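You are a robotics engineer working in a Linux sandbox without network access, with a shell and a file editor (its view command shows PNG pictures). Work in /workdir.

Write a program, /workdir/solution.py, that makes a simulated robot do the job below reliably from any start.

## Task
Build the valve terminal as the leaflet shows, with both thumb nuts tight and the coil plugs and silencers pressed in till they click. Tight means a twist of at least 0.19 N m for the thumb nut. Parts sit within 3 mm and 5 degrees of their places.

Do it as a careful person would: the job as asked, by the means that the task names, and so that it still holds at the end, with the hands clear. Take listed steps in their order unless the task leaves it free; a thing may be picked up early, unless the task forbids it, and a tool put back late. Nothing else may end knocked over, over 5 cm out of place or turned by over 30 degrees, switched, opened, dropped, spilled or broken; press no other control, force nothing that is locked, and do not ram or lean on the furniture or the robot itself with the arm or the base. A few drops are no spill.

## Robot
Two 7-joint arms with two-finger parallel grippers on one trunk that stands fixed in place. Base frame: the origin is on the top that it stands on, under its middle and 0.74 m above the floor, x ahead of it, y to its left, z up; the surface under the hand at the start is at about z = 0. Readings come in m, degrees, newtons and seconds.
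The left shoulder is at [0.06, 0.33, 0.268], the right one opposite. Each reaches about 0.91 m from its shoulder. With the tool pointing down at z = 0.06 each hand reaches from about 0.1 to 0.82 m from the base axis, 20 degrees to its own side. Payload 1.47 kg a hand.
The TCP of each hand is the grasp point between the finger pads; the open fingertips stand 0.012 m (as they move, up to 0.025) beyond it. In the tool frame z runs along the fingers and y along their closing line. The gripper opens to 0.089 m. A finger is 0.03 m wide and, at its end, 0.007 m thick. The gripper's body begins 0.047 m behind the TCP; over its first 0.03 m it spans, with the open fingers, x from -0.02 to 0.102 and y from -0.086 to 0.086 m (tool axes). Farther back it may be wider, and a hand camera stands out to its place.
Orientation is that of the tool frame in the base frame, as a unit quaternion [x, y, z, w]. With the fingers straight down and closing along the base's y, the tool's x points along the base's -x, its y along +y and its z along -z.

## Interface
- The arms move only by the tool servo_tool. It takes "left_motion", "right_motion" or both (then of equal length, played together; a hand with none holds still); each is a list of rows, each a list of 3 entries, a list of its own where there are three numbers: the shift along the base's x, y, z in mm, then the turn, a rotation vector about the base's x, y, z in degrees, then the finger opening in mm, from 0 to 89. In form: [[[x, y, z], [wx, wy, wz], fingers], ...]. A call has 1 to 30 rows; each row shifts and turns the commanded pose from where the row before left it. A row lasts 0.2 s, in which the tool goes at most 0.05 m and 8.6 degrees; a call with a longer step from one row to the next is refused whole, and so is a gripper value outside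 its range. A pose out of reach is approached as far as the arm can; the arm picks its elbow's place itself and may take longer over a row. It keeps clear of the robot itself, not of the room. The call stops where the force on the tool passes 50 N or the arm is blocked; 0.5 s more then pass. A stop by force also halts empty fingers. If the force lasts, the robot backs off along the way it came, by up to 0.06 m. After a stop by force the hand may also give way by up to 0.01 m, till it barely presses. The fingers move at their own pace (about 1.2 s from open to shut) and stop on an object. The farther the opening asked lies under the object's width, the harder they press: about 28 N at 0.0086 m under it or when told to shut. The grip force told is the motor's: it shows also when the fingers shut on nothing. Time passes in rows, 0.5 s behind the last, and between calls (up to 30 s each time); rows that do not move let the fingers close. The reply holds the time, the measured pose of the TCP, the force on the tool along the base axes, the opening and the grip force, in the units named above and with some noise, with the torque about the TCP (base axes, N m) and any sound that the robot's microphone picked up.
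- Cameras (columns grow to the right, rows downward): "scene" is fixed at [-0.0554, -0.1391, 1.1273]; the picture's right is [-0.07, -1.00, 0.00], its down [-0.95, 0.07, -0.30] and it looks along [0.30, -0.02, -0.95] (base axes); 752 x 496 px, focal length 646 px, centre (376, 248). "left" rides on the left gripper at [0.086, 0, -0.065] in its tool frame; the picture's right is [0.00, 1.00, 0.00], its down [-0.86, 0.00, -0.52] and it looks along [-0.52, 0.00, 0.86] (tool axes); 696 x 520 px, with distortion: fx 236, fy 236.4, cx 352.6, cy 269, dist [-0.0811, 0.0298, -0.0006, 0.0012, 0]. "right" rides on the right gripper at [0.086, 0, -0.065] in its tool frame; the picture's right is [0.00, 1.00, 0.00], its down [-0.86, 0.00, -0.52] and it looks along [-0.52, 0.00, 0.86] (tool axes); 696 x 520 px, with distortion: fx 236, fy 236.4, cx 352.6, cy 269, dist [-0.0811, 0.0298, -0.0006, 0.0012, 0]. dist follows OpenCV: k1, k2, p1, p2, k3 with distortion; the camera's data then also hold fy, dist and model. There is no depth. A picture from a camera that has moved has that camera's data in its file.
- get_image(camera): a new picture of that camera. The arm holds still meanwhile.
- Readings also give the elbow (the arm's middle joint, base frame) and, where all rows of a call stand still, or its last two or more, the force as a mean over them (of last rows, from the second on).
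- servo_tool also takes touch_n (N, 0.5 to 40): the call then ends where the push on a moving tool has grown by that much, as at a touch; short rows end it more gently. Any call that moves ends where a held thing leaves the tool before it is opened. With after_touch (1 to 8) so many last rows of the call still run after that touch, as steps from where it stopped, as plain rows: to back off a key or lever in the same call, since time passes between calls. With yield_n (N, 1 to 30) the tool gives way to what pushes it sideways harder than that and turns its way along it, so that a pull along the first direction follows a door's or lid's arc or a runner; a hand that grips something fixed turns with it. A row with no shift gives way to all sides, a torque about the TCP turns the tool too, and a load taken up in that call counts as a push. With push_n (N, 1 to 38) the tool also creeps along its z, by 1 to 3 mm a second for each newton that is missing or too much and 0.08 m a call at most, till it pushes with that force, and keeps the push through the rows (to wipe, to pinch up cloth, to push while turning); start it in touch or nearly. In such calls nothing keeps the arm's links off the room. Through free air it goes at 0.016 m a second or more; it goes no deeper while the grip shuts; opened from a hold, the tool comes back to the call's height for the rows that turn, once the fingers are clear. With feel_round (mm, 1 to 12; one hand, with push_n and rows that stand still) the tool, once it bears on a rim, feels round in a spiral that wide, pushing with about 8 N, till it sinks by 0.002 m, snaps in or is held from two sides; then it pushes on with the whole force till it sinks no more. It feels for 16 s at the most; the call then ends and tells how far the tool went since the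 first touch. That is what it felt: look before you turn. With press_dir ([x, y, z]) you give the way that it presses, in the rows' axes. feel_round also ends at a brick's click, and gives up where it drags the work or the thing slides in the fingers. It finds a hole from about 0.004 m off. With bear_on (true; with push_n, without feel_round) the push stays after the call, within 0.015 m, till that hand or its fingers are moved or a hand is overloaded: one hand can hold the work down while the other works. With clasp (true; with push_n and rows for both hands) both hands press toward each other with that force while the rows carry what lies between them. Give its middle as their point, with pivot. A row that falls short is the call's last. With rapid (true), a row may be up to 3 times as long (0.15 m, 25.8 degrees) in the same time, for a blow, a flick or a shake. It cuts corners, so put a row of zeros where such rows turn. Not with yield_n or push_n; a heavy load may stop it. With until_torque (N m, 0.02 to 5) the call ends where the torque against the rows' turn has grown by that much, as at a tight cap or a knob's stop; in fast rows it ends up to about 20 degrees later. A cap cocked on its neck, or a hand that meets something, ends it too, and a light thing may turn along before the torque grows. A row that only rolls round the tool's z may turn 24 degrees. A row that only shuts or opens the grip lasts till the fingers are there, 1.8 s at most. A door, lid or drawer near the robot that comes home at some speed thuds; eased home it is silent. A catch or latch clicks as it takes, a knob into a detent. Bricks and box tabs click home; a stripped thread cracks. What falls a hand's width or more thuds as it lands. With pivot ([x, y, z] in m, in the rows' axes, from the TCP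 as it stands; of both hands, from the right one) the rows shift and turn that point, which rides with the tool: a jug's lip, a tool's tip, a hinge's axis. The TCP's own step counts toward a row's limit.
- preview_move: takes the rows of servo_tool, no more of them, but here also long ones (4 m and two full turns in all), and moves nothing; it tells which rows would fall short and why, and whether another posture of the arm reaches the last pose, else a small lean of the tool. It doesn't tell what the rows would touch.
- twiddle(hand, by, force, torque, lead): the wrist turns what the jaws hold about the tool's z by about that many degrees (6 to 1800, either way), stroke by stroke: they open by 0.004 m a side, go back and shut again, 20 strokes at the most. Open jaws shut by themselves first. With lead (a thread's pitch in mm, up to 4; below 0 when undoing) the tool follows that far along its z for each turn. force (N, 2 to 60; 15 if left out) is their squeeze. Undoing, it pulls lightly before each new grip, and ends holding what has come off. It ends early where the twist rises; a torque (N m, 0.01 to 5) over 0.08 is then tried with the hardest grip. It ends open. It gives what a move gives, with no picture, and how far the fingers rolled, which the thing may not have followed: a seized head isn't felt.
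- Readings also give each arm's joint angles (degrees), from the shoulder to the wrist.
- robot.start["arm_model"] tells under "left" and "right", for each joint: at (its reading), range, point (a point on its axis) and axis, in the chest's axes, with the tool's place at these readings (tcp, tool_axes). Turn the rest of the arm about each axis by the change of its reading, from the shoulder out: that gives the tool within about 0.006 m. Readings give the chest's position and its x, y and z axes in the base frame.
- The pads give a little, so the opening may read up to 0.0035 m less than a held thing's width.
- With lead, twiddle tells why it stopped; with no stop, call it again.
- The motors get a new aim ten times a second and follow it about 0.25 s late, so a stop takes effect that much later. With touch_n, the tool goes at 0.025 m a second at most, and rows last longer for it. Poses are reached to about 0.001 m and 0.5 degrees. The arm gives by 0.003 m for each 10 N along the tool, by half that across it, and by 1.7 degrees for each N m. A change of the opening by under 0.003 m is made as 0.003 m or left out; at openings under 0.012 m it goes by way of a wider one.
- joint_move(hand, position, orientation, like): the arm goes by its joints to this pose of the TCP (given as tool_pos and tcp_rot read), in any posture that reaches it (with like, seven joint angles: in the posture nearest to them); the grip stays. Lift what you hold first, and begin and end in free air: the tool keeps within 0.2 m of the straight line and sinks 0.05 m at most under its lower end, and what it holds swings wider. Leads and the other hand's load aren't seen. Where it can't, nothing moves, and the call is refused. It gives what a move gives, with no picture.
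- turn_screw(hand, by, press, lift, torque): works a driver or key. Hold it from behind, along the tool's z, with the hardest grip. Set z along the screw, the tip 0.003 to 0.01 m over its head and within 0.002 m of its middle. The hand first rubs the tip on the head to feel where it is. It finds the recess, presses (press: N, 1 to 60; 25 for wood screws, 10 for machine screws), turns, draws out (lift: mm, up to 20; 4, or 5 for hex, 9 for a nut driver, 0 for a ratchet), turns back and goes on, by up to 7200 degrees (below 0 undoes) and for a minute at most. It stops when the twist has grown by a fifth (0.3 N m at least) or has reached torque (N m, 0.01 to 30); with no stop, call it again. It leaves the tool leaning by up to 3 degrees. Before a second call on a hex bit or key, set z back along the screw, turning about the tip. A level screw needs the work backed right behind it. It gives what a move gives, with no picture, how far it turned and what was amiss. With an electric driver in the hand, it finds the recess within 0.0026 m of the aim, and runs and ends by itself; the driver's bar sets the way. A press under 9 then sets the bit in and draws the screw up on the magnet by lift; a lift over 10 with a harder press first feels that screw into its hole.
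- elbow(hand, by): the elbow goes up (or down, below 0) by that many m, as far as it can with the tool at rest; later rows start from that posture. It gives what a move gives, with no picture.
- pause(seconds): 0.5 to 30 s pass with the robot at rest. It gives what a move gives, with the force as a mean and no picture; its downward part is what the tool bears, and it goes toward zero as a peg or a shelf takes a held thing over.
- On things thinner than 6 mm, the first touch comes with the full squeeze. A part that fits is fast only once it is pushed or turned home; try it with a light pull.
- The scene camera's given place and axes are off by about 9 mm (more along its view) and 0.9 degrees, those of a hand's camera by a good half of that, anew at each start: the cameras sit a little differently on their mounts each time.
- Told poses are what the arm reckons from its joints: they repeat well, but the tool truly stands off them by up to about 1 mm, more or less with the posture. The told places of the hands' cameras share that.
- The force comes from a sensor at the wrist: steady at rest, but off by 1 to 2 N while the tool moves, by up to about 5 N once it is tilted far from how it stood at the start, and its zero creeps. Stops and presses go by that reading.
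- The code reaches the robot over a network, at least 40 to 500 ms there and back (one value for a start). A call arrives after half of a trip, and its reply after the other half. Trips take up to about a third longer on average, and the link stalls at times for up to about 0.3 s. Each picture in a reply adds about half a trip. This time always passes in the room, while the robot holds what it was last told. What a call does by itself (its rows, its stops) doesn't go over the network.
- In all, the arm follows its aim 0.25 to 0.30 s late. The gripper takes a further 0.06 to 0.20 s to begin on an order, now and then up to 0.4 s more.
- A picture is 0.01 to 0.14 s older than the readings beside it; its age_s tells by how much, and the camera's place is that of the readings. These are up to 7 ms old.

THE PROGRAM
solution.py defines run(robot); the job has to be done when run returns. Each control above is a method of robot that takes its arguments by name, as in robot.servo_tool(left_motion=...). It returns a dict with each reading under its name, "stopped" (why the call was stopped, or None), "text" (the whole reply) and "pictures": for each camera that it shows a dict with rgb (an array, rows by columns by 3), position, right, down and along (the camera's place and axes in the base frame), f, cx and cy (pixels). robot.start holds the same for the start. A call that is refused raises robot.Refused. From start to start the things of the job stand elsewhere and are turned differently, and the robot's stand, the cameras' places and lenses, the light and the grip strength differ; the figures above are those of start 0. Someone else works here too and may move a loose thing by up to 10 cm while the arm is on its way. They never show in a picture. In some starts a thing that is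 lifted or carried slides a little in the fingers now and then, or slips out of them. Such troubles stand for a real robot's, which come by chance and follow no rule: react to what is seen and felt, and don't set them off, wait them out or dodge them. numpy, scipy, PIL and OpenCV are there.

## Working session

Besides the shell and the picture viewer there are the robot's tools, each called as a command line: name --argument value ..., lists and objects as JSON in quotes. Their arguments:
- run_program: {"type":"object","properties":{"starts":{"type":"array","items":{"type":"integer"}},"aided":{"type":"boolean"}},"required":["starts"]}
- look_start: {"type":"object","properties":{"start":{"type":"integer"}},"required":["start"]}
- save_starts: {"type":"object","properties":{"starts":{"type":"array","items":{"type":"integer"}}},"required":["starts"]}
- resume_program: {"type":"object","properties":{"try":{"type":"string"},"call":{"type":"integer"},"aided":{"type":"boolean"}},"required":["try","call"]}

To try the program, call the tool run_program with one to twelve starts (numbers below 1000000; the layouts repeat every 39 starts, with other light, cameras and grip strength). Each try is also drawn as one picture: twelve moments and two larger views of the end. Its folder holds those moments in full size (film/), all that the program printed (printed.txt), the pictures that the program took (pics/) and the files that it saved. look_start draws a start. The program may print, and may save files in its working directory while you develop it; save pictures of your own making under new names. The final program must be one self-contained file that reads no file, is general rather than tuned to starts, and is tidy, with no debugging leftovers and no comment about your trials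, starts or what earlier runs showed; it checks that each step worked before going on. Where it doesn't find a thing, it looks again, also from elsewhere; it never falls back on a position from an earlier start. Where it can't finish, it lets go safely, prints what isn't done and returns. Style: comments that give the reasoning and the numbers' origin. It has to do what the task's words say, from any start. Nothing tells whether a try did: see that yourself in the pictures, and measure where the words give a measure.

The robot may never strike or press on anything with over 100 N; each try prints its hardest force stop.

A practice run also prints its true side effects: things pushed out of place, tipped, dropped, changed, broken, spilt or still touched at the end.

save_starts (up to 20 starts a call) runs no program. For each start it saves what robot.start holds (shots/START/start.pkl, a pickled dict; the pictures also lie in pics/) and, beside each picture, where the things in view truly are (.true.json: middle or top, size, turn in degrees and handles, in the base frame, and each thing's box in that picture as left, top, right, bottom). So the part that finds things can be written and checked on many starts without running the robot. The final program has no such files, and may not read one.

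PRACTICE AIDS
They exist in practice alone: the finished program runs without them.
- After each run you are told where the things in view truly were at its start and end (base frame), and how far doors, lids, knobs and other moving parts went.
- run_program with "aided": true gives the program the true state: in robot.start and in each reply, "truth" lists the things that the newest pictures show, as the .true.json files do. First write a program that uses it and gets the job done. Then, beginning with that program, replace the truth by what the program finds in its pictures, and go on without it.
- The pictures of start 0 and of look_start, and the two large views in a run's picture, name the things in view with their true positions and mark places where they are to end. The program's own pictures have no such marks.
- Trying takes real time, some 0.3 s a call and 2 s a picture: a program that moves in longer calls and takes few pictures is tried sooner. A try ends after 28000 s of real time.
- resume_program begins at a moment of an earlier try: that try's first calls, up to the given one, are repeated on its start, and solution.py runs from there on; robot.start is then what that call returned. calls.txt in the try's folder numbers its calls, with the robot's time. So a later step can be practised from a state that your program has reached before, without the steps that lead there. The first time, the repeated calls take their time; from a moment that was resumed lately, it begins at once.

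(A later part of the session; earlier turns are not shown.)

```bash
cd /workdir && cat src/00_head.py src/20_parts.py src/30_robot.py
```

```text
"""Builds the valve terminal of the leaflet with two arms and their hand cameras.

Lengths are millimetres, angles degrees, forces newtons; a pose is a 4 x 4 matrix.
"""
import contextlib
import copy
import functools
import itertools
from collections import Counter, namedtuple

import cv2
import numpy as np
from scipy.ndimage import uniform_filter
from scipy.optimize import least_squares
from scipy.spatial.transform import Rotation

X, Y, Z = np.eye(3)


class Setback(Exception):
    """A step did not work out; the caller may look again and try anew."""


# ---------------------------------------------------------------- poses

def shift(x=0.0, y=0.0, z=0.0):
    pose = np.eye(4)
    pose[:3, 3] = x, y, z
    return pose


def turn(vector):
    """The rotation about a vector by as many degrees as it is long."""
    pose = np.eye(4)
    pose[:3, :3] = cv2.Rodrigues(np.radians(np.asarray(vector, float)))[0]
    return pose


def frame(x, y, z, origin):
    """The pose with these axes, made exactly square."""
    u, _, v = np.linalg.svd(np.column_stack([x, y, z]))
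    pose = shift(*origin)
    pose[:3, :3] = u @ v
    return pose


def inverse(pose):
    back = np.eye(4)
    back[:3, :3] = pose[:3, :3].T
    back[:3, 3] = -pose[:3, 3] @ pose[:3, :3]
    return back


def apply(pose, points):
    """Points (n x 3) moved by one pose, or by each of a stack of poses."""
    points = np.asarray(points, float)
    if points.ndim == 1:
        return pose[..., :3, :3] @ points + pose[..., :3, 3]
    return points @ np.swapaxes(pose[..., :3, :3], -1, -2) + pose[..., None, :3, 3]


def difference(start, end):
    """The shift and the rotation vector, in base axes, from one pose to another."""
    spin = Rotation.from_matrix(end[..., :3, :3] @ np.swapaxes(start[..., :3, :3], -1, -2))
    return np.concatenate([end[..., :3, 3] - start[..., :3, 3], spin.as_rotvec(degrees=True)], -1)


def moved(pose, step):
    """The pose after a step as difference() gives it."""
    result = turn(step[3:]) @ pose
    result[:3, 3] = pose[:3, 3] + step[:3]
    return result


def raised(pose, height):
    return shift(z=height) @ pose


def length(vectors):
    return np.linalg.norm(vectors, axis=-1)


def unit(vectors):
    return vectors / np.maximum(length(vectors), 1e-9)[..., None]


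def heading(pose):
    """The angle of a pose's x axis about the vertical."""
    return np.degrees(np.arctan2(pose[1, 0], pose[0, 0]))


# ---------------------------------------------------------------- the kit, as measured in close pictures

# The manifold's frame: origin on the table under its middle, x from station 1 to 5, y to the back.
DECK = 30.0
PINS = (-19.5, 19.5)  # two at each station, for the holes in the underside of a valve or the block
STATIONS = [-72.0, -36.0, 0.0, 36.0, 72.0]
STUDS = [(-121.8, -11.9), (121.8, -11.9)]
PORTS = [(-155.0, 18.0), (155.0, 18.0)]
SLEEVE_TOP, STUD_TOP, PORT_TOP = 59.0, 81.0, 46.4

GASKETS = Shape("gaskets", [box((x - 10.3, x + 10.3), (-26.3, 26.3), (DECK, DECK + 0.15), "black") for x in STATIONS], spacing=2.0)
MANIFOLD = Shape("manifold", [
    box((-188.2, 188.2), (-45, 45), (0, 5), "dark", 0.6),
    box((-170, 170), (-34, 34), (5, DECK), "light", 1.6),
    *GASKETS.solids,
    *[rod(x, y, 2.5, (DECK, DECK + 6)) for x in STATIONS for y in PINS],
    *[rod(x, y, 5.0, (DECK, SLEEVE_TOP)) for x, y in STUDS],
    *[rod(x, y, 3.0, (SLEEVE_TOP, STUD_TOP)) for x, y in STUDS],
    *[rod(x, y, 8.0, (DECK, PORT_TOP - 4)) for x, y in PORTS],
    *[rod(x, y, 8.0, (PORT_TOP - 4, PORT_TOP), "blue", 0.5) for x, y in PORTS],
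    *[box((x - 1, x + 11), (-53, -33), (10, 24)) for x in STATIONS]], spacing=2.0)

# Each part's frame stands as the part does when fitted, with the origin under its middle.
COIL_Y, COIL_TOP, SPIGOT_TOP = 16.0, 52.0, 59.2


def valve(name, colour):
    return Shape(name, [
        box((-10.9, 10.9), (-26.8, 26.8), (0, 30), colour, 0.8),
        box((-10.7, 10.7), (COIL_Y - 10.7, COIL_Y + 10.7), (30, COIL_TOP), "black", 1.5),
        box((-4.3, 4.3), (COIL_Y - 4.3, COIL_Y + 4.3), (COIL_TOP, SPIGOT_TOP), "brass", 1.0)])


WHITE_VALVE, BLUE_VALVE = valve("white valve", "light"), valve("blue valve", "blue")
BLOCK = Shape("blanking block", [box((-10.9, 10.9), (-26.8, 26.8), (0, 30), "black", 0.8)])
BAR = Shape("clamp bar", [box((-132.8, 132.8), (-6.9, 6.9), (0, 10), "red", 0.5),
                          *[rod(x, 0, 3.6, (10, 10.1), "red") for x, _ in STUDS]], spacing=1.5)
NUT = Shape("thumb nut", [rod(0, 0, 12.3, (5.2, 17), "brass", 0.5), rod(0, 0, 7, (0, 5.2), "brass"),
                          rod(0, 0, 3, (17, 17.1), "black"), rod(0, 0, 3, (-0.1, 0), "black")])
PLUG = Shape("coil plug", [box((-8.85, 8.85), (-8.85, 8.85), (0, 21.9), "orange", 0.6), rod(0, 0, 5.2, (21.9, 27), "black", 0.8)])
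STEM = 13.7
SILENCER = Shape("silencer", [rod(0, 0, 2.9, (0, STEM), "light", 0.8), rod(0, 0, 8.4, (STEM, 20.4), "light", 0.3),
                              rod(0, 0, 7.7, (20.4, 35), "brown", 0.3), rod(0, 0, 7.2, (35, 49.5), "brown", 1.5)])
HOLDER = Shape("silencer holder", [box((-45, 45), (-16, 16), (0, 18), "dark", 0.5)], spacing=1.5)
SKYLINE = box((-83, 83), (-27, 27), (0, 109))  # the room on the manifold that the valves with their plugs come to take


def leaflet(pose, grown=0.0):
    """The leaflet as posed solids: its floor, the sheet that leans back from the floor's front, and the prop behind that."""
    floor = box((-210 - grown, 210 + grown), (-99.5, 99.5), (0, 1))
    sheet = box((-210 - grown, 210 + grown), (-grown, 4 + 2 * grown), (0, 304 + grown))
    prop = box((-150 - grown, 150 + grown), (45, 96 + grown), (0, 255 + grown))
    return [(pose, floor), (pose @ shift(y=-99.5) @ turn(-30 * X), sheet), (pose, prop)]


# The work place round the manifold: the table's top, the wall behind it, and the side tables with what stands on them.
TABLE = box((-615, 615), (-380, 415), (-30, 0), "table")
SURROUNDINGS = [box((-1500, 1500), (415, 700), (0, 1500)),
                box((-1500, -650), (-600, 415), (0, 300)), box((650, 1500), (-600, 415), (0, 300))]
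# The leaflet stands about 260 behind the manifold, turned by up to 15 degrees; till it is found, this is kept free.
LEAFLET_ZONE = [(shift(y=100) @ turn(-20 * X), box((-370, 370), (0, 40), (0, 285))), (np.eye(4), box((-370, 370), (200, 415), (0, 268)))]
# ---------------------------------------------------------------- the robot's body

DOWN = np.diag([-1.0, 1.0, -1.0, 1.0])  # fingers down, the camera on the robot's side
WIDEST = 89.0
FINGER_HALF = 15.0


def tip_reach(opening):
    """How far the fingertips stand beyond the TCP: they swing on 55 mm links, 12 mm out when open, 25 at most."""
    return np.sqrt(55.0 ** 2 - (opening / 2 - 9.0) ** 2) - 29.8


def finger_solids(opening):
    """Both fingers with their knuckles in the tool frame, each with the sphere size that models it."""
    tip, inner = tip_reach(opening), opening / 2
    pieces = [(FINGER_HALF, 0, 7, -16, 0, 3.5), (FINGER_HALF + 1, 0, 13, -42, -16, 6.5),
              (18, 0, 20, -60, -40, 10), (12, 15, 50, -76, -52, 12)]
    return [(box((-wide, wide), (side * (inner + near), side * (inner + far)), (tip + back, tip + front)), radius)
            for side in (-1, 1) for wide, near, far, back, front, radius in pieces]


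def hand_in_view(tool, opening, grown):
    """The posed solids of a hand that its own camera sees."""
    solids = [solid for solid, _ in finger_solids(opening)] + [box((-26, 26), (-90, 90), (-100, -40))]
    return [(tool, solid._replace(half=solid.half + grown)) for solid in solids]


# The gripper's body and wrist, its camera with the stalk, and the box on its other side.
HAND_BODY = np.vstack([
    spheres_in(box((-24, 24), (-58, 58), (-100, -47)), 22), spheres_in(box((-35, 35), (-52, 52), (-160, -90)), 35),
    spheres_in(rod(0, 0, 44, (-280, -130)), 44), spheres_in(box((68, 106), (-19, 19), (-88, -47)), 15),
    [[45, 0, -115, 14], [65, 0, -100, 14]], spheres_in(box((-62, -28), (-24, 24), (-124, -74)), 14)])


HAND_HULL = np.array([[0, 0, -10, 62], [0, 0, -95, 75], [86, 0, -68, 34]], float)  # all of it, roughly


@functools.lru_cache
def hand_spheres(opening):
    corners = [(x, side * (opening / 2 + y), tip_reach(opening), 0)
               for x in (-FINGER_HALF, FINGER_HALF) for side in (-1, 1) for y in (0, 7)]
    return np.vstack([spheres_in(solid, radius) for solid, radius in finger_solids(opening)] + [corners, HAND_BODY])


# The trunk: its round foot, the bracket on it, and the room that its mast takes up.
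TRUNK = [rod(0, 0, 50, (0, 70)), box((-105, 62), (-32, 32), (55, 100)), box((-330, -20), (-45, 45), (90, 900))]


class Chain:
    """One arm's kinematics, from the model that the robot tells."""

    def __init__(self, model, chest):
        self.rest = np.array(model["at"])
        self.low, self.high = np.array(model["range"]).T
        self.points = apply(chest, 1000 * np.array(model["point"]))
        self.axes = unit(np.array(model["axis"]) @ chest[:3, :3].T)
        self.tool = chest @ frame(*model["tool_axes"], 1000 * np.array(model["tcp"]))
        self.cross = np.cross(np.eye(3), self.axes[:, None])
        self.shoulder = self.points[0]
        x, y, z = self.shoulder
        self.column = [rod(x, y, 66, (0, 16)), rod(x, y, 54, (0, z)), rod(x, y, 72, (z - 55, z + 55)),
                       box((x - 115, x), (y - 25, y + 25), (0, 50))]

    def links(self, joints):
        """How each of the seven links has moved from its told rest, for a stack of postures."""
        angle = np.radians(joints - self.rest)[..., None, None]
        each = np.zeros(joints.shape + (4, 4))
        each[..., :3, :3] = np.eye(3) + np.sin(angle) * self.cross + (1 - np.cos(angle)) * (self.cross @ self.cross)
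        each[..., :3, 3] = self.points - (each[..., :3, :3] @ self.points[..., None])[..., 0]
        each[..., 3, 3] = 1
        for k in range(1, 7):
            each[:, k] = each[:, k - 1] @ each[:, k]
        return each

    def joint_places(self, links):
        return (links[..., :3, :3] @ self.points[..., None])[..., 0] + links[..., :3, 3]

    def tool_poses(self, joints):
        return self.links(joints)[:, 6] @ self.tool

    def solve(self, targets, joints, steps, easing=0):
        """Damped least squares from a stack of postures; also tells which of them got there.

        In the first few steps, as many as easing says, the elbow swings to take joints away from their ends.
        """
        lever = 250.0  # mm that count as much as a radian
        for step in range(steps + 1):
            links = self.links(joints)
            tool = links[:, 6] @ self.tool
            error = difference(tool, np.broadcast_to(targets, tool.shape))
            arrived = (length(error[:, :3]) < 0.3) & (length(error[:, 3:]) < 0.1)
            if step == steps or (arrived.all() and step >= easing):
                return joints, arrived
            error[:, 3:] = np.radians(error[:, 3:]) * lever
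            axes = (links[..., :3, :3] @ self.axes[..., None])[..., 0]
            slope = np.concatenate([np.cross(axes, tool[:, None, :3, 3] - self.joint_places(links)), axes * lever], -1)
            normal = np.swapaxes(slope, 1, 2) @ slope + 60.0 * np.eye(6)
            wish = 0.7 * np.radians(np.clip(joints, self.low + 30, self.high - 30) - joints)[..., None] * (step < easing)
            change = np.degrees(wish + slope @ np.linalg.solve(normal, error[..., None] - np.swapaxes(slope, 1, 2) @ wish))[..., 0]
            joints = joints + change * np.minimum(1, 35 / np.maximum(np.abs(change).max(1), 1e-9))[:, None]

    def postures(self, target):
        """Postures all round the elbow's circle that reach a pose."""
        way = target[:3, 3] - self.shoulder
        bearing = np.degrees(np.arctan2(way[1], way[0]))
        sense = np.sign(self.axes[0, 2])  # the two arms count their roll joints in opposite senses
        seeds = np.array([[sense * (bearing + swing), -20 - 0.5 * abs(swing), -sense * swing, 135, roll, bend, 0.0]
                          for swing in (-85, -65, -45, -25, -10, 0, 10, 25, 45, 65, 85)
                          for roll, bend in ((-sense * swing, 70), (90, 60), (-90, 60), (180 + sense * swing, -30))])
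        tools = self.tool_poses(seeds)
        flange = (self.links(seeds)[:, 6, :3, :3] @ self.axes[6] * tools[:, :3, 2]).sum(1)
        seeds[:, 6] = flange * np.degrees(np.arctan2(tools[:, :3, 1] @ target[:3, 0], tools[:, :3, 0] @ target[:3, 0]))
        joints, arrived = self.solve(target, seeds, 22)
        joints = joints[arrived]
        twin = joints.copy()  # the shoulder reaches the same place bent the other way
        twin[:, [0, 2]] += 180
        twin[:, 1] *= -1
        middle = (self.low + self.high) / 2
        joints = (np.vstack([joints, twin]) - middle + 180) % 360 - 180 + middle
        cramped = joints[np.abs(self.slack(joints)) < 25]
        if len(cramped):
            eased, arrived = self.solve(target, cramped, 12, easing=8)
            joints = np.vstack([joints, eased[arrived]])
        return joints[self.slack(joints) > 0]

    def slack(self, joints):
        """How far the joint nearest to the end of its range is from it."""
        return np.minimum(joints - self.low, self.high - joints).min(-1)

    def elbow_lean(self, joints):
        """By how many degrees the arm's plane leans from the upright."""
        places = self.joint_places(self.links(joints))
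        normal = unit(np.cross(places[:, 3] - self.shoulder, places[:, 5] - self.shoulder))
        return np.degrees(np.arcsin(normal[:, 2]))

    def arm_spheres(self, joints):
        """Spheres round the links, from the upper arm (first five) by the forearm to the wrist (last three)."""
        places = self.joint_places(self.links(joints))
        layout = [(1, 2, 0.45, 62), (1, 2, 0.7, 62), (2, 3, 0.0, 65), (2, 3, 1.0, 85), (3, 4, 0.25, 75),
                  (3, 4, 0.5, 65), (3, 4, 0.75, 65), (3, 4, 1.0, 72)]
        return np.stack([np.column_stack([places[:, a] + part * (places[:, b] - places[:, a]), np.full(len(places), r)])
                         for a, b, part, r in layout], 1)
```

```bash
cd /workdir && cat src/50_motion.py dev/dbg.py
```

```text
# ---------------------------------------------------------------- moving an arm

FLOOR = 70.0  # hands travel above the tallest loose part (59), since parts may have been moved unseen
HOP = np.array([40, 30, 40, 35, 50, 45, 100])  # the longest joint move, joint by joint: a short one needs no detour
STRAIGHT_WRIST = 16.0  # bent less than this, a tool pose hardly tells one posture from another
PARKING = np.array([-80.0, -25, 0, 112, 0, 93, 0])  # folded and swung out to its own side, the hand 400 high
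MARGIN = 10.0  # kept from all that is known while travelling
SWEEP = np.array([1, 1, 0.8, 0.8, 0.5, 0.5, 0.25])  # how much room each joint sweeps, against the first
Posture = namedtuple("Posture", "joints cost")


class Space:
    """The room that one arm has while the other stands still."""

    def __init__(self, arm, other, others_joints, solids):
        self.chain = arm.chain
        body = [(np.eye(4), solid) for solid in TRUNK + other.chain.column + other.solids(others_joints)]
        column = [(np.eye(4), solid) for solid in arm.chain.column]
        self.room, self.column, self.body = Obstacles(solids + body), Obstacles(column), Obstacles(body + column)

    def for_hand(self, tools, spheres, floor=0.0):
        """The clearance of spheres that ride on the tool, for a stack of its poses."""
        placed = carry(tools, spheres)
        height = (placed[..., 2] - placed[..., 3]).min(-1) - floor
        return np.minimum(np.minimum(self.room.clearance(placed), self.column.clearance(placed)), height)

    def for_links(self, joints):
        """The clearance of the arm itself, also from its own hand, for a stack of postures."""
        links, hand = self.chain.arm_spheres(joints), carry(self.chain.tool_poses(joints), HAND_HULL)
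        own = length(links[:, :5, None, :3] - hand[:, None, :, :3]) - links[:, :5, None, 3] - hand[:, None, :, 3]
        return np.min([self.room.clearance(links), self.column.clearance(links[:, 5:]) + 35, own.min((1, 2)),
                       (links[..., 2] - links[..., 3]).min(-1) - FLOOR / 2], 0)

    def for_travel(self, joints, spheres):
        return np.minimum(self.for_hand(self.chain.tool_poses(joints), spheres, FLOOR - MARGIN), self.for_links(joints))

    def way_up(self, tool, hand, load):
        """The nearest pose in free air that a straight move from this one gets to: plumb if it can, else slanting."""
        slants = [Z + 0.8 * turn(angle * Z)[:3, 0] for angle in range(0, 360, 45)]
        for way in [Z] + sorted(slants, key=lambda slant: slant @ tool[:3, 2]):
            tools = np.array([shift(*(rise * way)) @ tool for rise in range(0, 130, 5)])
            both = np.vstack([hand, load])
            passable = np.minimum.accumulate(self.for_hand(tools, hand if way is Z else both)) > 0.4
            free = passable & (self.for_hand(tools, both, FLOOR - MARGIN) > MARGIN + 2)
            if free.any():
                return tools[free.argmax()]
        return None

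    def route(self, start, goal, spheres, barred, leeway):
        """Postures to pass by straight joint moves, or None: a tree of such moves grows from either end till the two meet.

        The tool strays no farther than the leeway from the box that its two ends span.
        """
        ends = np.array([start, goal])
        tight, places = self.for_travel(ends, spheres) - 1.5, self.chain.tool_poses(ends)[:, :3, 3]

        def near(postures):
            return (np.abs(self.chain.tool_poses(postures)[:, :3, 3] - places.mean(0)) < np.ptp(places, axis=0) / 2 + leeway).all(1)

        def advance(here, there):
            """The posture to which a straight move gets: there itself, or one well short of what is in the way."""
            line = np.linspace(here, there, int(np.abs(there - here).max() / 2.5) + 2)
            margins = (tight + 0.1 * length(line[:, None] - ends)).min(1).clip(None, MARGIN)  # an end may be nearer to something
            free = (self.for_travel(line, spheres) > margins) & near(line) & (length(line[:, None] - barred) > 12).all(1)
            return there if free.all() else line[max(free.argmin() - 4, 0)]

        def grow(tree, target):
            """Adds a node, which is the way to it from the root, as near to the target as a move from the nearest one gets."""
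            way = min(tree, key=lambda way: length((way[-1] - target) * SWEEP))
            tree.append(way + [advance(way[-1], target)])
            return tree[-1][-1]

        outward, homeward = [[start]], [[goal]]
        detours = (posture for postures in self._detours(ends, spheres) for posture in postures[near(postures)])
        for target, (first, second) in zip(itertools.chain([goal], detours), itertools.cycle([(outward, homeward), (homeward, outward)])):
            reached = grow(first, target)
            if grow(second, reached) is reached:
                break
        else:
            return None
        path = outward[-1] + homeward[-1][-2::-1]
        for _ in range(2):  # corners are cut from the start on, then from the goal back
            stops = [stop for a, b in zip(path, path[1:]) for stop in (a, (a + b) / 2)] + path[-1:]
            path = stops[:1]
            while len(stops) > 1:
                ahead = next((k for k in range(len(stops) - 1, 1, -1) if advance(stops[0], stops[k]) is stops[k]), 1)
                stops = stops[ahead:]
                path.insert(0, stops[0])
        return path[1:]

    def _detours(self, ends, spheres):
        """Stacks of free postures to head for: over the tool's straight line, then upright ones, then scattered round these."""
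        chain, chance = self.chain, np.random.default_rng(0)
        tools, shares, boldness = chain.tool_poses(ends), chance.random((150, 1)), np.linspace(0.1, 1, 150)[:, None]
        between = ends[0] + shares * (ends[1] - ends[0]) + boldness * chance.normal(0, 25, (150, 7))
        targets = chain.tool_poses(between)
        targets[:, :3, 3] = tools[0, :3, 3] + shares * (tools[1] - tools[0])[:3, 3] + 50 * Z + boldness * chance.normal(0, 60, (150, 3))
        upright = [[swing, shoulder, 0, elbow, 0, 180 - shoulder - elbow, roll] for swing in range(-175, 176, 25)
                   for shoulder, elbow in ((-45, 140), (-35, 130), (-35, 105), (-15, 112), (-10, 85), (10, 95))
                   for roll in np.linspace(*ends[:, 6], 3)]
        plain = np.vstack([chain.solve(raised(tools, height), ends, 12)[0] for height in (50, 110, 200)] + [upright])
        plain = plain[np.argsort(length((plain[:, None] - ends) * SWEEP).sum(1))]
        scattered = np.where(chance.random((900, 1)) < 0.5, chance.choice(ends, 900), chance.choice(plain, 900))
        for postures in chain.solve(targets, between, 6)[0], plain[:60], scattered + chance.normal(0, 30, scattered.shape):
            # With the elbow folded or the shoulder bent further than this, the robot fears for itself.
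            postures = postures[(chain.slack(postures) > 3) & (postures[:, 5] > STRAIGHT_WRIST)
                                & (postures[:, 3] < 160) & (np.abs(postures[:, 1]) < 70)]
            yield postures[self.for_travel(postures, spheres) > MARGIN + 8] if len(postures) else postures


class Arm:
    """One arm with its gripper and camera: what it last reported, and its plain moves."""

    def __init__(self, rig, side):
        self.rig, self.side, self.readings = rig, side, {}
        start = rig.robot.start
        self.chain = Chain(start["arm_model"][side], frame(*start["chest axes"], 1000 * np.array(start["chest position"])))
        self.note(start)
        self.camera = Camera(start["pictures"][side], self.tool)
        self.aim, self.asked = self.tool, WIDEST  # rows go on from what was commanded, not from what was reached
        self.load = np.zeros((0, 4))
        self.parking = PARKING

    def note(self, reply):
        """Takes in a reply's readings; a picture's reply has none."""
        self.readings.update(reply)
        joints, position, quaternion, self.force, self.torque, width = (
            np.array(self.readings[f"{self.side}_{name}"], float)
            for name in ("joint angles", "tool_pos", "tcp_rot", "ft_force", "wrist_torque", "grip_width"))
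        self.joints, self.opening, self.tool = joints, 1000 * float(width), shift(*(1000 * position))
        self.tool[:3, :3] = Rotation.from_quat(quaternion).as_matrix()

    @property
    def parked(self):
        return np.abs(self.joints - self.parking).max() < 15

    def solids(self, joints):
        """Rods round the arm and its hand in a posture, with the 40 mm that the robot keeps between its arms."""
        hand = carry(self.chain.tool_poses(joints[None])[0], HAND_HULL)
        spheres = np.vstack([self.chain.arm_spheres(joints[None])[0], hand]) + (0, 0, 0, 40)
        x, y, z = self.chain.shoulder
        return [rod(x, y, 133, (z - 75, z + 75))] + [rod(x, y, r, (z - 0.8 * r, z + 0.8 * r)) for x, y, z, r in spheres]

    def choose_parking(self, space):
        """Swings the folded arm, in thought, from where it is towards its parking for as long as the room allows."""
        postures = np.linspace(np.r_[self.joints[0], PARKING[1:]], PARKING, 20)
        room = np.minimum.accumulate(space.for_travel(postures, hand_spheres(WIDEST)).clip(None, 25))
        self.parking = postures[room >= room[0]][-1]

    def view_of(self, reply):
        return View(self.camera, reply["pictures"][self.side], self.opening)

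    def look(self):
        return self.view_of(self.rig.call("get_image", camera=self.side))

    def servo(self, goal=None, pace=25.0, rest=0, **options):
        """Moves the tool in a straight line by rows of pace mm, then rests for some rows; tells why it stopped early."""
        goal = self.aim if goal is None else goal
        step = difference(self.aim, goal)
        count = int(np.ceil(max(length(step[:3]) / pace, length(step[3:]) / 6, not rest)))
        rows = [[(step[:3] / count).tolist(), (step[3:] / count).tolist(), self.asked] for _ in range(count)]
        rows += [[[0, 0, 0], [0, 0, 0], self.asked]] * rest
        for first in range(0, len(rows), 30):
            stopped = self.rig.call("servo_tool", **{self.side + "_motion": rows[first:first + 30]}, **options)["stopped"]
            if stopped:
                break
        miss = difference(self.tool, goal)
        fell_short = length(miss[:3]) > 12 or length(miss[3:]) > 4
        if stopped and "touch_n" in options:  # the commanded pose stays on the rows' line
            self.aim = moved(goal, -step * np.clip(miss[:3] @ step[:3] / max(step[:3] @ step[:3], 1e-9), 0, 1))
        else:
            self.aim = self.tool if stopped or fell_short or "push_n" in options else goal
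        return stopped or ("out of reach" if fell_short and "push_n" not in options else None)

    def press(self, force, **options):
        """Pushes straight down, then eases off till the commanded pose is the true one again."""
        for push, extra in ((force, options), (2, {})):
            self.servo(rest=8, push_n=push, press_dir=[0, 0, -1], **extra)

    def relax(self, unloaded):
        """Gives way to what pushes on the tool, so that nothing springs when the fingers open."""
        for _ in range(2):  # the arm gives by 0.15 mm a newton across the tool, and by twice that along it
            push, along = self.force - unloaded, self.tool[:3, 2]
            self.servo(shift(*(0.15 * (push + (push @ along) * along))) @ self.aim, rest=2)
        self.aim = self.tool

    def go(self, goal, **options):
        """A straight move on which nothing is to be met."""
        if stopped := self.servo(goal, **options):
            raise Setback(f"the hand did not get through ({stopped.split(';')[0]})")

    def grip(self, opening):
        self.asked = float(np.clip(opening, 0, WIDEST))
        self.servo()

    def travel(self, joints, space):
        """Goes to a posture by joint moves; a move that the robot refuses is planned round.

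        A load stays low and near the straight way if it can, so that it does not fall far should it slip.
        """
        spheres, barred = np.vstack([hand_spheres(self.opening), self.load]), np.zeros((0, 7))
        for _ in range(4):
            start, leeways = self.joints, (70, 150, np.inf) if len(self.load) else (np.inf,)
            vias = next(filter(None, (space.route(start, joints, spheres, barred, leeway) for leeway in leeways)), None)
            if not vias:
                raise Setback("no free way for the arm")
            try:
                for via in vias:
                    for hop in np.linspace(start, via, int(np.ceil((np.abs(via - start) / HOP).max())) + 1)[1:]:
                        if not self._jump(hop):
                            raise Setback("the arm was stopped on its way")
                    start = via
                return
            except self.rig.robot.Refused:
                barred = np.vstack([barred, (hop + self.joints) / 2])
        raise Setback("the robot refuses the way")

    def _jump(self, joints):
        goal = self.chain.tool_poses(joints[None])[0]
        reply = self.rig.call("joint_move", hand=self.side, position=(goal[:3, 3] / 1000).tolist(), like=joints.tolist(),
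                              orientation=Rotation.from_matrix(goal[:3, :3]).as_quat().tolist())
        self.aim = self.tool if reply["stopped"] else goal
        return not reply["stopped"]

    def reach(self, targets, space):
        """The easiest posture from which the tool passes through the targets, or None."""
        joints = self.chain.postures(targets[0])
        first, cost = joints, np.zeros(len(joints))
        for target in targets:
            if len(joints):
                joints, arrived = self.chain.solve(target, joints, 8)
                room, spare = space.for_links(joints), self.chain.slack(joints)
                # The servo moves the elbow a little on its own, so postures with room to spare are better.
                cramp = np.maximum(0, [30 - spare, 35 - room, 30 - joints[:, 5], joints[:, 3] - 165, np.abs(joints[:, 1]) - 70]).sum(0)
                cost = cost + cramp / len(targets)
                good = arrived & (spare > 8) & (room > MARGIN) & (joints[:, 5] > STRAIGHT_WRIST)
                first, joints, cost = first[good], joints[good], cost[good]
        if not len(joints):
            return None
        # The servo favours an upright elbow; a wrist that is rolled far takes a wide swing to get to.
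        cost = cost + 0.25 * np.abs(self.chain.elbow_lean(first)) + 0.01 * length(first - self.joints)
        cost = cost + 0.1 * np.maximum(0, np.abs(first[:, [2, 4]]) - 60).sum(1)
        return Posture(first[cost.argmin()], cost.min())


class Rig:
    """The robot with both arms."""

    def __init__(self, robot):
        self.robot = robot
        self.arms = [Arm(self, "left"), Arm(self, "right")]
        self.heard = ""

    def call(self, control, **arguments):
        reply = getattr(self.robot, control)(**arguments)
        for arm in self.arms:
            arm.note(reply)
        self.heard += str(reply.get("heard") or "")
        return reply

    def other(self, arm):
        return self.arms[arm is self.arms[0]]
import pickle, os, time, traceback
np.set_printoptions(suppress=True, precision=2, linewidth=250)
LOG = open('log.txt', 'w')
def log(*a): print(*a, file=LOG, flush=True)
SKIP = ('left_', 'right_', 'chest', 't:', 'left joints', 'right joints')
G = dict(n=0, pics=0, truth=[], job=None, t0=time.time())
_call = Rig.call
def _logged(self, control, **a):
    try: r = _call(self, control, **a)
    except self.robot.Refused as e:
        G['n'] += 1; log('   REFUSED', control, e, np.round(a.get('like', 0))); raise
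    G['n'] += 1
    if r.get('truth') is not None and r.get('pictures'): G['truth'] = r['truth']
    keys = {k: v for k, v in r.items() if not k.startswith(SKIP) and not k.startswith('stopped') and k not in ('text', 'pictures', 'truth', 't', 'stopped', 'taken')}
    side = a.get('hand') or a.get('camera') or ('left' if 'left_motion' in a else 'right')
    arm = self.arms[side == 'right']
    opts = {k: v for k, v in a.items() if not k.endswith('_motion') and k not in ('position', 'orientation', 'like', 'hand', 'camera', 'press_dir')}
    extra = 'dq %.1f' % np.abs(arm.joints - a['like']).max() if control == 'joint_move' else ''
    if control == 'get_image':
        G['pics'] += 1; job = G['job']; P = dict(r['pictures'][side]); P['rgb'] = cv2.imencode('.png', np.asarray(P['rgb'], np.uint8))[1]
        h = job.hands.hold
        pickle.dump(dict(P=P, truth=r.get('truth'), state={k: v for k, v in self.arms[0].readings.items() if k not in ('pictures', 'truth', 'text', 'arm_model')},
                         things=[(t.kind.name, t.pose, t.fitted, t.sharpness, t.trust) for t in job.bench.things], fitted=list(job.fitted), n=G['n'],
                         hold=h and (h.thing.kind.name, h.pose, tuple(h.move.grasp))), open('%03d_%s.pkl' % (G['pics'], side[0]), 'wb'))
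        log('  #%d PIC %03d_%s' % (G['n'], G['pics'], side[0]), 'by', traceback.extract_stack()[-3].name); return r
    log('  #%d %.0fs %s %s' % (G['n'], self.arms[0].readings['t'], control[:5], side[0]), opts or '', arm.tool[:3, 3].round(1), 'F', arm.force, 'w %.1f' % arm.opening, 'T', arm.torque, 'q', arm.joints.round().astype(int), 'dR', difference(G.get('ref', arm.tool), arm.tool)[3:].round(1) if control != 'joint_move' and 'ref' in G else '', (r.get('stopped') or '')[:70], keys or '', extra)
    return r
Rig.call = _logged
def wrap(cls, name, after=None, before=None):
    old = getattr(cls, name)
    def new(self, *a, **k):
        b = before(self, *a, **k) if before else None
        r = old(self, *a, **k)
        if after: after(self, r, b, *a, **k)
        return r
    setattr(cls, name, new)
def truth_near(c, d=20): return [(u['name'][-6:], (1000 * np.array(u['centre']) - c).round(1), u['yaw'], u['tilt']) for u in G['truth'] if length(1000 * np.array(u['centre']) - c) < d]
def _begun(self, *a):
    b = self.bench; pickle.dump((b.manifold, [x.camera.mount for x in b.rig.arms]), open('cal.pkl', 'wb')); pickle.dump(self.sheets[0][0], open('tent.pkl', 'wb'))
    log('BEGUN M', b.manifold[:2, 3], round(heading(b.manifold), 1), len(self.sightings), 'tent', self.sheets[0][0][:2, 3], [difference(x.camera.told_mount, x.camera.mount) for x in b.rig.arms])
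wrap(Lookout, 'begin', _begun)
def _obs(self, r, b, view):
    old, t0 = b; now = self.bench.things
    f = lambda t: '%s(%.0f,%.0f,%.0f|%.0f,%.0f s%.1f t%.1f%s)' % (t.kind.name.replace('silencer holder', 'holder')[:5], *t.middle, heading(t.pose), np.degrees(np.arccos(np.clip(t.pose[2, 2], -1, 1))), t.sharpness, t.trust, '?' * t.unsure)
    log('   obs %d things %.1fs' % (len(now), time.time() - t0), ' '.join('-' + f(t) for t in old if t not in now and not any(length(u.middle - t.middle) < 8 and u.kind is t.kind for u in now)), ' '.join('+' + f(t) for t in now if t not in old))
wrap(Lookout, 'observe', _obs, lambda self, *a: (list(self.bench.things), time.time()))
def _rec(evidences, kind, point):
    t0 = time.time(); r = _reconstruct(evidences, kind, point)
    log('STUDY', kind.name, point.round(), len(evidences), 'views ->', r and (r.middle.round(1), 'up', r.pose[2, :3].round(2), 'yaw %.0f' % heading(r.pose)), '%.0fs' % (time.time() - t0), 'truth', truth_near(r.middle if r else point, 20 if r else 80)); return r
_reconstruct, reconstruct = reconstruct, _rec
wrap(Job, 'lose', None, lambda self, step: log('LOSE', step.name, 'b %.2f' % G.get('backing', 0), truth_near(apply(self.bench.manifold @ step.place, step.kind.shape.middle), 40)))
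wrap(Lookout, 'search', None, lambda self: log('SEARCH'))
wrap(Lookout, 'inspect', lambda self, r, b, t: r and log('INSPECTED', t.kind.name, t.middle))
wrap(Hands, 'drag', lambda self, r, b, t, d: log('   truth after', truth_near(b, 80)), lambda self, t, d: (log('DRAG', t.kind.name, t.middle.round(), d.arm.side, 'way', d.way.round(), 'tool z', d.access.pose[:3, 2], 'cost %.0f' % d.access.cost), t.middle)[1])
wrap(Job, 'attempt', lambda self, r, b, task: log('DONE' if r else 'AGAIN', task.name, '%.0fs' % self.rig.arms[0].readings['t']))
wrap(Hands, 'pick', None, lambda self, t, m: log('PICK', t.kind.name, t.middle.round(), m.arm.side, 'fits' if m.fits else 'STAGE to %s' % m.place.pose[:3, 3].round(), 'cost %.0f %.0f %.0f' % (m.grasp.cost, m.pick.cost, m.place.cost), 'real %.0f' % (time.time() - G['t0'])))
def _held(self, r, b, thing, move):
    tm = shift(*self.shape.middle); log('   hold vs plan', difference(inverse(move.grasp.tool) @ tm, self.pose @ tm))
wrap(Hold, '__init__', _held)
def _meas(self, r, b, view):
    tm = shift(*self.shape.middle); log('   measure %.2f' % r, difference(b @ tm, self.pose @ tm), 'truth', truth_near(apply(view.tool @ self.pose, self.shape.middle)))
wrap(Hold, 'measure', _meas, lambda self, v: self.pose)
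wrap(Job, 'manifold_in', lambda self, r, b, view, step, *a: log('   manifold', difference(self.bench.manifold @ step.place, r @ step.place)))
wrap(Job, 'seat', lambda self, r, b, step, arm, tool: log('SEAT', step.name, r, 'from', b, 'to', difference(tool, arm.tool)), lambda self, step, arm, tool: (G.update(ref=tool), difference(tool, arm.tool))[1])
wrap(Job, 'come_over', lambda self, r, b, *a: G.update(ref=r[1]))
wrap(Hands, 'withdraw', lambda *a: G.pop('ref', 0))
wrap(Job, 'locate', lambda self, r, b, step, arm: log('   locate %.1f b %.2f' % (r, G['backing']), truth_near(apply(self.bench.manifold @ step.place, step.kind.shape.middle))))
_bf = best_fit
def best_fit(*a):
    r = _bf(*a); G['backing'] = r[1]; return r
_refine = refine
def refine(view, thing, cover, prior):
    p = thing.middle; r = _refine(view, thing, cover, prior)
    if prior is not ON_TABLE: log('   low %.2f' % r, thing.middle - p, 'truth', truth_near(thing.middle))
    return r
_print = print
def print(*a, **k):
    if 'file' not in k: log('SAY', *a)
    _print(*a, **k)
wrap(Job, '__init__', lambda self, r, b, robot: (G.update(job=self), pickle.dump(robot.start, open('start.pkl', 'wb'))))
_run = run
def run(robot):
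    try: _run(robot)
    except Exception: log(traceback.format_exc()); raise
    finally: print('real %.0f cpu %.0f sim %.0f calls %d pics %d fitted %d' % (time.time() - G['t0'], time.process_time(), G['job'].rig.arms[0].readings['t'], G['n'], G['pics'], len(G['job'].fitted)))
```

```bash
cd /workdir && cat src/55_grasps.py src/60_plans.py
```

```text
# ---------------------------------------------------------------- how the parts can be held and how they lie

Grasp = namedtuple("Grasp", "tool width cost")  # the tool's pose in the part's frame
TIP_GAP = 1.8  # left between a fingertip and what the part rests on


def pinch(tip, way, closing, width, costs=(0, 0)):
    """The two grasps whose fingertips point this way and end at tip: the camera may be on either side."""
    way = unit(np.asarray(way, float))
    return [Grasp(frame(np.cross(y, way), y, way, tip - way * tip_reach(width)), width, cost)
            for y, cost in zip((closing, -closing), costs)]


def slanted(corner, slant, width, cost):
    """A grasp for a part that lies on its -y side and is to stand up, the fingers slant degrees from upright at first.

    The fingertips' lowest corner then is at this (y, z) of the part. The camera has to be on the upper side.
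    """
    sine, cosine = np.sin(np.radians(slant)), np.cos(np.radians(slant))
    tip = np.r_[0, corner] + FINGER_HALF * np.array([0, sine, -cosine])
    return [grasp for grasp in pinch(tip, (0, -cosine, -sine), X, width, (cost, cost)) if grasp.tool[1, 0] > 0]


def all_round(solid, closing_axes, gap=TIP_GAP):
    """Grasps of a solid from twelve sides; the slanting ones can turn it from one face on to the next."""
    grasps = []
    for k, angle in itertools.product(closing_axes, np.radians(np.arange(0, 360, 30))):
        i, j = np.eye(3)[[(k + 1) % 3, (k + 2) % 3]]
        way, across = np.cos(angle) * i + np.sin(angle) * j, np.cos(angle) * j - np.sin(angle) * i
        # The fingertips' corners stay short of the faces that they point at.
        deepest = np.minimum(solid.half - gap - FINGER_HALF * np.abs(across), 8)
        tip = solid.centre + np.sign(way) * (np.abs(way) > 0.1) * deepest
        grasps += pinch(tip, way, np.eye(3)[k], 2 * solid.half[k], [10 + 8 * abs(np.sin(2 * angle)) + solid.half[k] / 4] * 2)
    return grasps


def astride_bar(x, lean):
    """The grasps across the clamp bar at x, with the fingers leaning along it."""
    sine, cosine = np.sin(np.radians(lean)), np.cos(np.radians(lean))
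    return pinch((x, 0, TIP_GAP + FINGER_HALF * abs(sine)), (sine, 0, -cosine), Y, 14, [10 + abs(x) / 4 + abs(lean) / 2] * 2)


def touches(lean):
    """Tool poses that set the shut fingertips on the origin: upright with their middle or an end, or leaning with an edge."""
    ways = [(0 * X, x, 0) for x in (0, -10, 10)] if not lean else [
        (lean * X, 0, 7), (-lean * X, 0, -7), (lean * Y, -FINGER_HALF, 0), (-lean * Y, FINGER_HALF, 0)]
    return [turn(yaw * Z) @ DOWN @ turn(tilt) @ shift(-x, -y, -tip_reach(0)) for yaw in range(0, 360, 30) for tilt, x, y in ways]


class Kind:
    """A sort of part: its shape, how many there are, the turns that leave it alike, the ways it can lie, and its grasps."""

    def __init__(self, shape, count, turns, rests, fitting, turning):
        self.shape, self.name, self.count = shape, shape.name, count
        self.fitting, self.grasps = fitting, fitting + turning
        self.twins = np.array([shift(*shape.middle) @ turn(vector) @ shift(*-shape.middle) for vector in turns])
        self.spheres = np.vstack([spheres_in(solid, 7) for solid in shape.solids if solid.half.min() > 1])
        # Each rest has the part's body over the origin; the first is how it is laid out.
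        body = max(shape.solids, key=lambda solid: solid.half.prod())
        tipped = [turn(vector) @ shift(*-body.centre) for vector in rests]
        self.rests = [raised(pose, -apply(pose, shape.edge_points)[:, 2].min()) for pose in tipped]

    def twin_near(self, pose, other):
        """Of the poses that look like this one, the one turned most like the other."""
        poses = pose @ self.twins
        return poses[(poses[:, :3, :3] * other[:3, :3]).sum((1, 2)).argmax()]

    def holds(self):
        """For each rest and each grasp, whether the hand keeps off the table."""
        placed = [carry(np.array(self.rests)[:, None] @ self.twins @ grasp.tool, hand_spheres(grasp.width)) for grasp in self.grasps]
        return np.column_stack([(spheres[..., 2] - spheres[..., 3]).min(-1).max(-1) > 0.4 for spheres in placed])

    def turns_needed(self):
        """For each rest, how often a part has to be put down on another side before it can be fitted."""
        needed = np.where(self.holds[:, :len(self.fitting)].any(1), 0, 9)
        for _ in self.rests:
            needed = np.minimum(needed, np.where(self.holds @ self.holds.T, needed + 1, 9).min(1))
        return needed


def valve_kind(shape):
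    # Between fitted neighbours the gap is 14 wide: the fingers' thin ends go between the bodies, ahead of the coils.
    fitting = pinch((0, -11, 16), -Z, X, 22, (12, 0))
    return Kind(shape, 2, [0 * Z], [0 * Z, 90 * Y, -90 * Y, -90 * X, 90 * X, 143 * X], fitting, all_round(shape.solids[0], (0, 1)))


QUARTERS = [90 * k * Z for k in range(4)]
ROUND = [15 * k * Z for k in range(24)]
WHITE, BLUE = valve_kind(WHITE_VALVE), valve_kind(BLUE_VALVE)
BLANK = Kind(BLOCK, 1, [0 * Z, 180 * Z], [0 * Z, 90 * Y, 90 * X, 180 * X], pinch((0, -11, 16), -Z, X, 22, (12, 0)),
             all_round(BLOCK.solids[0], (0, 1)))
# Behind the fitted bar only station 4 has no coil, so that is where a finger has room.
CLAMP = Kind(BAR, 1, [0 * Z, 180 * Z], [0 * Z], pinch((STATIONS[3], 0, TIP_GAP), -Z, Y, 14, (6, 0)),
             [grasp for x in (-90, -60, -20, 0, 20, 60, 90) for lean in (0, -25, 25, -50, 50) for grasp in astride_bar(x, lean)])
# A nut can also lie tilted, on the rims of its hub and its knurl. The pads meet it only along a line, so they go deep.
THUMB = Kind(NUT, 2, ROUND, [0 * Z, 90 * X, 180 * X, 38 * X], pinch((0, 0, 3), -Z, Y, 24.6)[:1],
             all_round(NUT.bounds, (0,), gap=0.8) + pinch((0, -9, 8.5), -Y, Z, 17, (25, 25)))
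# Where a lying plug or silencer has no room at its sides, it can be taken by its ends.
COIL_PLUG = Kind(PLUG, 4, QUARTERS, [90 * X, 0 * Z, 180 * X],
                 slanted((TIP_GAP - 9, 17), 55, 18, 0) + slanted((TIP_GAP - 9, 21), 45, 18, 3) + pinch((0, 0, 6), -Z, X, 18)[:1],
                 all_round(PLUG.solids[0], (0,)) + pinch((0, TIP_GAP - 9, 13.5), -Y, Z, 27, (25, 25)))
MUFFLER = Kind(SILENCER, 2, ROUND, [93 * X, 180 * X],
               slanted((TIP_GAP - 7.7, 33), 55, 15.4, 0) + slanted((TIP_GAP - 7.7, 37), 45, 15.4, 3),
               all_round(rod(0, 0, 7.7, (20.4, 49.5)), (0,)) + pinch((0, -5, 24.8), -Y, Z, 49.5, (25, 25)))
STAND = Kind(HOLDER, 1, [0 * Z, 180 * Z], [0 * Z], [], [])
KINDS = [WHITE, BLUE, BLANK, CLAMP, THUMB, COIL_PLUG, MUFFLER, STAND]
# ---------------------------------------------------------------- planning a part's way

# How an arm gets at a part: the part's pose as the grasp takes it, the opening of the fingers,
# the tool's pose in free air from which it comes down, and the arm's posture up there.
Access = namedtuple("Access", "pose opening hover joints cost")
Move = namedtuple("Move", "arm grasp pick place fits")
Drag = namedtuple("Drag", "arm access way cost")


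class Thing:
    """A part at a pose, with how sharply and how surely it was last seen there.

    One picture tells the pose of a part that lies flat on the table. One that may have fallen is unsure
    till it has been studied from several sides, which counts as sharper than any one picture.
    """

    def __init__(self, kind, pose):
        self.kind, self.pose = kind, pose
        self.fitted, self.height = False, 0.0  # whether it is on its place, and how high over its seat
        self.sharpness, self.trust, self.inspected, self.unsure = 0.0, 0.0, False, False

    @property
    def studied(self):
        return self.sharpness == np.inf

    def gap_to(self, pose):
        """How far the part's middle is shifted (mm), and the part turned (degrees), from a pose or one that looks like it."""
        to_middle = shift(*self.kind.shape.middle)
        step = difference(pose @ to_middle, self.kind.twin_near(self.pose, pose) @ to_middle)
        return length(step[:3]), length(step[3:])

    @property
    def middle(self):
        return apply(self.pose, self.kind.shape.middle)

    @property
    def solids(self):
        return [(self.pose, solid) for solid in self.kind.shape.solids]


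class Bench:
    """What is known to stand on the table, and the ways to move a part among it."""

    def __init__(self, rig):
        self.rig, self.things = rig, []
        self.manifold = None
        self.fixtures = []  # posed solids besides the manifold: the leaflet, the wall and the side tables
        self.body = [(np.eye(4), solid) for solid in TRUNK + [solid for arm in rig.arms for solid in arm.chain.column]]
        self.barred = []  # arms with tool poses that turned out not to work

    def solids(self, without=None):
        posed = self.fixtures + [solid for thing in self.things if thing is not without for solid in thing.solids]
        return posed + [(self.manifold, solid) for solid in MANIFOLD.solids if self.manifold is not None]

    def loose(self, kind):
        return [thing for thing in self.things if thing.kind is kind and not thing.fitted]

    def missing(self, kind):
        return sum(thing.kind is kind for thing in self.things) < kind.count

    def space(self, arm, without=None, parked=False, extra=()):
        other = self.rig.other(arm)
        return Space(arm, other, other.parking if parked else other.joints, self.solids(without) + list(extra))

    def send(self, arm, joints, opening=None):
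        """Takes an arm to a posture, with the other one out of its way."""
        other = self.rig.other(arm)
        if not other.parked:
            other.travel(other.parking, self.space(other))
        if opening is not None and abs(opening - arm.asked) > 0.5:
            arm.grip(opening)
        arm.travel(joints, self.space(arm))

    @contextlib.contextmanager
    def barring(self, arm, tool):
        """After a setback in this block, the arm is not sent to this pose of the tool again."""
        try:
            yield
        except Setback:
            self.barred.append((arm.side, tool))
            raise

    def access(self, arm, space, kind, grasp, poses, gaps, tries=3):
        """The cheapest way for an arm to get a grasp on to a part in one of some poses, or None.

        The gaps are what the fingers may stand open on each side of the part, the wider ones preferred.
        """
        tools, options = poses @ grasp.tool, []
        usable = space.for_hand(tools, hand_spheres(grasp.width)) > 0.4
        for side, tool in self.barred:
            usable &= (side != arm.side) | (length(difference(np.broadcast_to(tool, tools.shape), tools)) > 20)
        rows = np.flatnonzero(usable)
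        for gap in gaps:
            if len(rows):
                spheres = hand_spheres(grasp.width + 2 * gap)
                way = np.array([raised(tools[rows], height) for height in (0, 6, 14, LIFT)])
                room = space.for_hand(way, spheres, -np.inf).min(0)
                cost = 2 * (gaps[0] - gap) + 3 * np.maximum(0, 7 - room)
                cost += np.maximum(0, 22 - space.body.clearance(carry(way, spheres)).min(0))
                options += [(c, row, grasp.width + 2 * gap) for c, row, r in zip(cost, rows, room) if r > 0.4]
                rows = rows[room < 7]
        # Worth trying first are the poses that lean the hand towards its shoulder and keep its roll joint free.
        outward = unit((tools[:, :3, 3] - arm.chain.shoulder) * (1, 1, 0))
        awkward = -10 * (outward * tools[:, :3, 2]).sum(1) + 20 * np.maximum(0, -(outward * tools[:, :3, 0]).sum(1) - 0.75)
        load, found = carry(inverse(grasp.tool), kind.spheres), []
        for cost, row, opening in sorted(options, key=lambda option: option[0] + awkward[option[1]])[:tries]:
            above = raised(tools[row], LIFT)
            hover = space.way_up(above, hand_spheres(opening), load)
            if posture := hover is not None and arm.reach([hover, above, tools[row]], space):
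                found.append(Access(poses[row], opening, hover, posture.joints, cost + posture.cost))
        return min(found, key=lambda access: access.cost, default=None)

    def plan(self, thing, goal, put_downs=(0, 1, 2, 3)):
        """The first move of a part's way to its goal, on which it is put down as seldom as may be, of the numbers given."""
        kind = thing.kind
        spaces = {arm: self.space(arm, thing, parked=True) for arm in self.rig.arms}
        # A part's way leads from stop to stop: "here", "goal", or a rest on an open spot of the table.
        stops = self.stops(thing)
        poses = {"here": thing.pose, "goal": goal, **stops}

        @functools.cache
        def access(arm, index, stop):
            gaps = RELEASE_GAPS if stop == "goal" else PICK_GAPS
            return self.access(arm, spaces[arm], kind, kind.grasps[index], poses[stop] @ kind.twins, gaps)

        def move(arm, index, start, end):
            if access(arm, index, start) and access(arm, index, end):
                return Move(arm, kind.grasps[index], access(arm, index, start), access(arm, index, end), end == "goal")
            return None

        @functools.cache
        def onward(start, count, limit):
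            """The first move of a way with so many put-downs, on which nothing but the first pick is more awkward than the limit."""
            if not count:
                moves = [move(arm, index, start, "goal") for arm in spaces for index in range(len(kind.fitting))]
                return min((each for each in moves if each and move_cost(each) < limit), key=move_cost, default=None)
            useful = kind.holds & (kind.turns_needed < count)[:, None]
            picks = [(kind.grasps[index].cost + pick.cost, arm, index) for arm in spaces for index in np.flatnonzero(useful.any(0))
                     if (pick := access(arm, index, start)) and (start == "here" or pick.cost < limit / 2)]
            for _, arm, index in sorted(picks, key=lambda pick: pick[0])[:4]:
                for end in stops:
                    first = useful[end[0], index] and move(arm, index, start, end)
                    if first and first.place.cost + swing(first) < limit / 2 and onward(end, count - 1, limit):
                        return first
            return None

        direct = onward("here", 0, np.inf) if 0 in put_downs else None
        if direct:
            staged = move_cost(direct) > AWKWARD and 1 in put_downs and onward("here", 1, AWKWARD)
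            return staged if staged and move_cost(staged) + AWKWARD / 2 < move_cost(direct) else direct
        ways = (onward("here", count, limit) for count in put_downs if count for limit in (AWKWARD, 2 * AWKWARD))
        return next(filter(None, ways), None)

    def plan_drag(self, thing):
        """For a part that no grasp gets at, a way to slide it into the open with the shut fingertips on its top; or None."""
        half, own = thing.kind.shape.bounds.half, Obstacles(thing.solids)
        over = thing.middle + 100 * Z + np.outer((0, -0.4, 0.4), thing.pose[:3, half.argmax()] * half.max())
        tops = [eye - (depth - 1) * Z for eye in over if np.isfinite(depth := own.cast(eye, -Z[None])[0][0])]
        ways = np.array([far * spoke(angle) for far in (20, 40, 70) for angle in steps_along(np.pi, 0.4)])
        slides = np.array([[shift(*(share * way)) for share in np.linspace(0, 1, 9)] for way in ways])
        # A part lies in the open when the fingers have 30 mm round it and the hand, 95 mm higher up, has 120.
        posed, spheres = self.solids(thing) + self.body, carry(slides @ thing.pose, thing.kind.spheres)
        room = Obstacles(posed).clearance(spheres, 30)
        openness = 2 * room + Obstacles(posed + [(self.manifold, SKYLINE)]).clearance(spheres + (0, 0, 95, 0), 120)
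        gain = (room >= np.minimum(room[:, :1] - 0.3, 4)).all(1) * (openness[:, -1] - openness[:, 0] - 0.1 * length(ways))
        drags = []
        for lean, arm in itertools.product((0, 25, 45), self.rig.arms):
            space = self.space(arm, parked=True)
            tools = np.array([shift(*top) @ touch for top in tops for touch in touches(lean)])
            access = self.access(arm, space, thing.kind, Grasp(np.eye(4), 0, 0), tools, (0,), tries=16)
            for k in np.argsort(-gain)[:12] if access else ():
                path = slides[k] @ access.pose
                passable = gain[k] > 3 and self.space(arm, thing, parked=True).for_hand(path, hand_spheres(0)).min() > 0.4
                if passable and arm.reach([access.hover, access.pose, path[-1]], space):
                    # Flat on the part, the fingertips hold it far better than with an edge.
                    drags.append(Drag(arm, access, ways[k], access.cost + 0.6 * lean - 0.5 * gain[k]))
                    break
        return min(drags, key=lambda drag: drag.cost, default=None)

    def hemmed_in(self, thing, later):
        """Whether a hand would have no easy way to a part if these posed solids stood there as well."""
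        kind, spaces = thing.kind, [(arm, self.space(arm, thing, parked=True, extra=later)) for arm in self.rig.arms]
        ways = (self.access(arm, space, kind, grasp, thing.pose @ kind.twins, PICK_GAPS) for grasp in kind.grasps for arm, space in spaces)
        return not any(access and access.cost < AWKWARD / 2 for access in ways)

    def lodgings(self, thing, move):
        """A few ways to put down a held part that cannot go where it was to: on open spots, lastly where it was taken from."""
        space, stops = self.space(move.arm, parked=True), self.stops(thing)
        ways = (self.access(move.arm, space, thing.kind, move.grasp, stops[stop] @ thing.kind.twins, PICK_GAPS)
                for stop in sorted(stops, key=lambda stop: thing.kind.turns_needed[stop[0]]))
        return itertools.chain(itertools.islice((way for way in ways if way and way.cost < AWKWARD / 2), 2), [move.pick])

    def stops(self, thing):
        """A part's poses on open spots of the table, by its rest, the spot and its heading."""
        return {(order, tuple(spot), yaw): shift(*spot) @ turn((heading(self.manifold) + yaw) * Z) @ rest
                for spot in self.free_spots(thing) for yaw in (0, 180, 45, 225, 90, 270, 135, 315)
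                for order, rest in enumerate(thing.kind.rests)}

    def free_spots(self, thing, count=5):
        """Open places on the table to put a part down, at an easy reach and not far from where it is."""
        grid = apply(self.manifold, np.array(list(itertools.product(range(-440, 441, 20), range(-260, 121, 20), [0]))))
        radius = length(thing.kind.shape.bounds.half[:2])
        probes = np.column_stack([grid + 10 * Z, np.full(len(grid), radius)])[:, None]
        room = Obstacles(self.solids(thing) + self.body).clearance(probes, 90)
        reaches = np.array([length((grid - arm.chain.shoulder)[:, :2]) for arm in self.rig.arms])
        cost = 0.1 * length(grid - thing.middle) - room + 0.4 * np.maximum(0, np.abs(reaches - 480) - 110).sum(0)
        cost[(room < 15) | (length(grid - thing.middle) < 30)] = np.inf
        spots = []
        while len(spots) < count and np.isfinite(cost.min()):
            spots.append(grid[cost.argmin()])
            cost[length(grid - spots[-1]) < 90] = np.inf
        return spots


def swing(move):
    """The cost of the change of posture in a move; a large one cannot be made with the hand kept low."""
    return np.interp(length(move.pick.joints - move.place.joints), (0, 140, 400), (0, 3, 45))


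def move_cost(move):
    return move.grasp.cost + move.pick.cost + move.place.cost + swing(move)


AWKWARD = 56.0  # a move that costs more is cramped enough to prefer putting the part down on the way
LIFT = 25.0  # the last stretch down to a part, and the first one up, is always plumb
PICK_GAPS, RELEASE_GAPS = (10, 6, 3.5), (3, 2)
```

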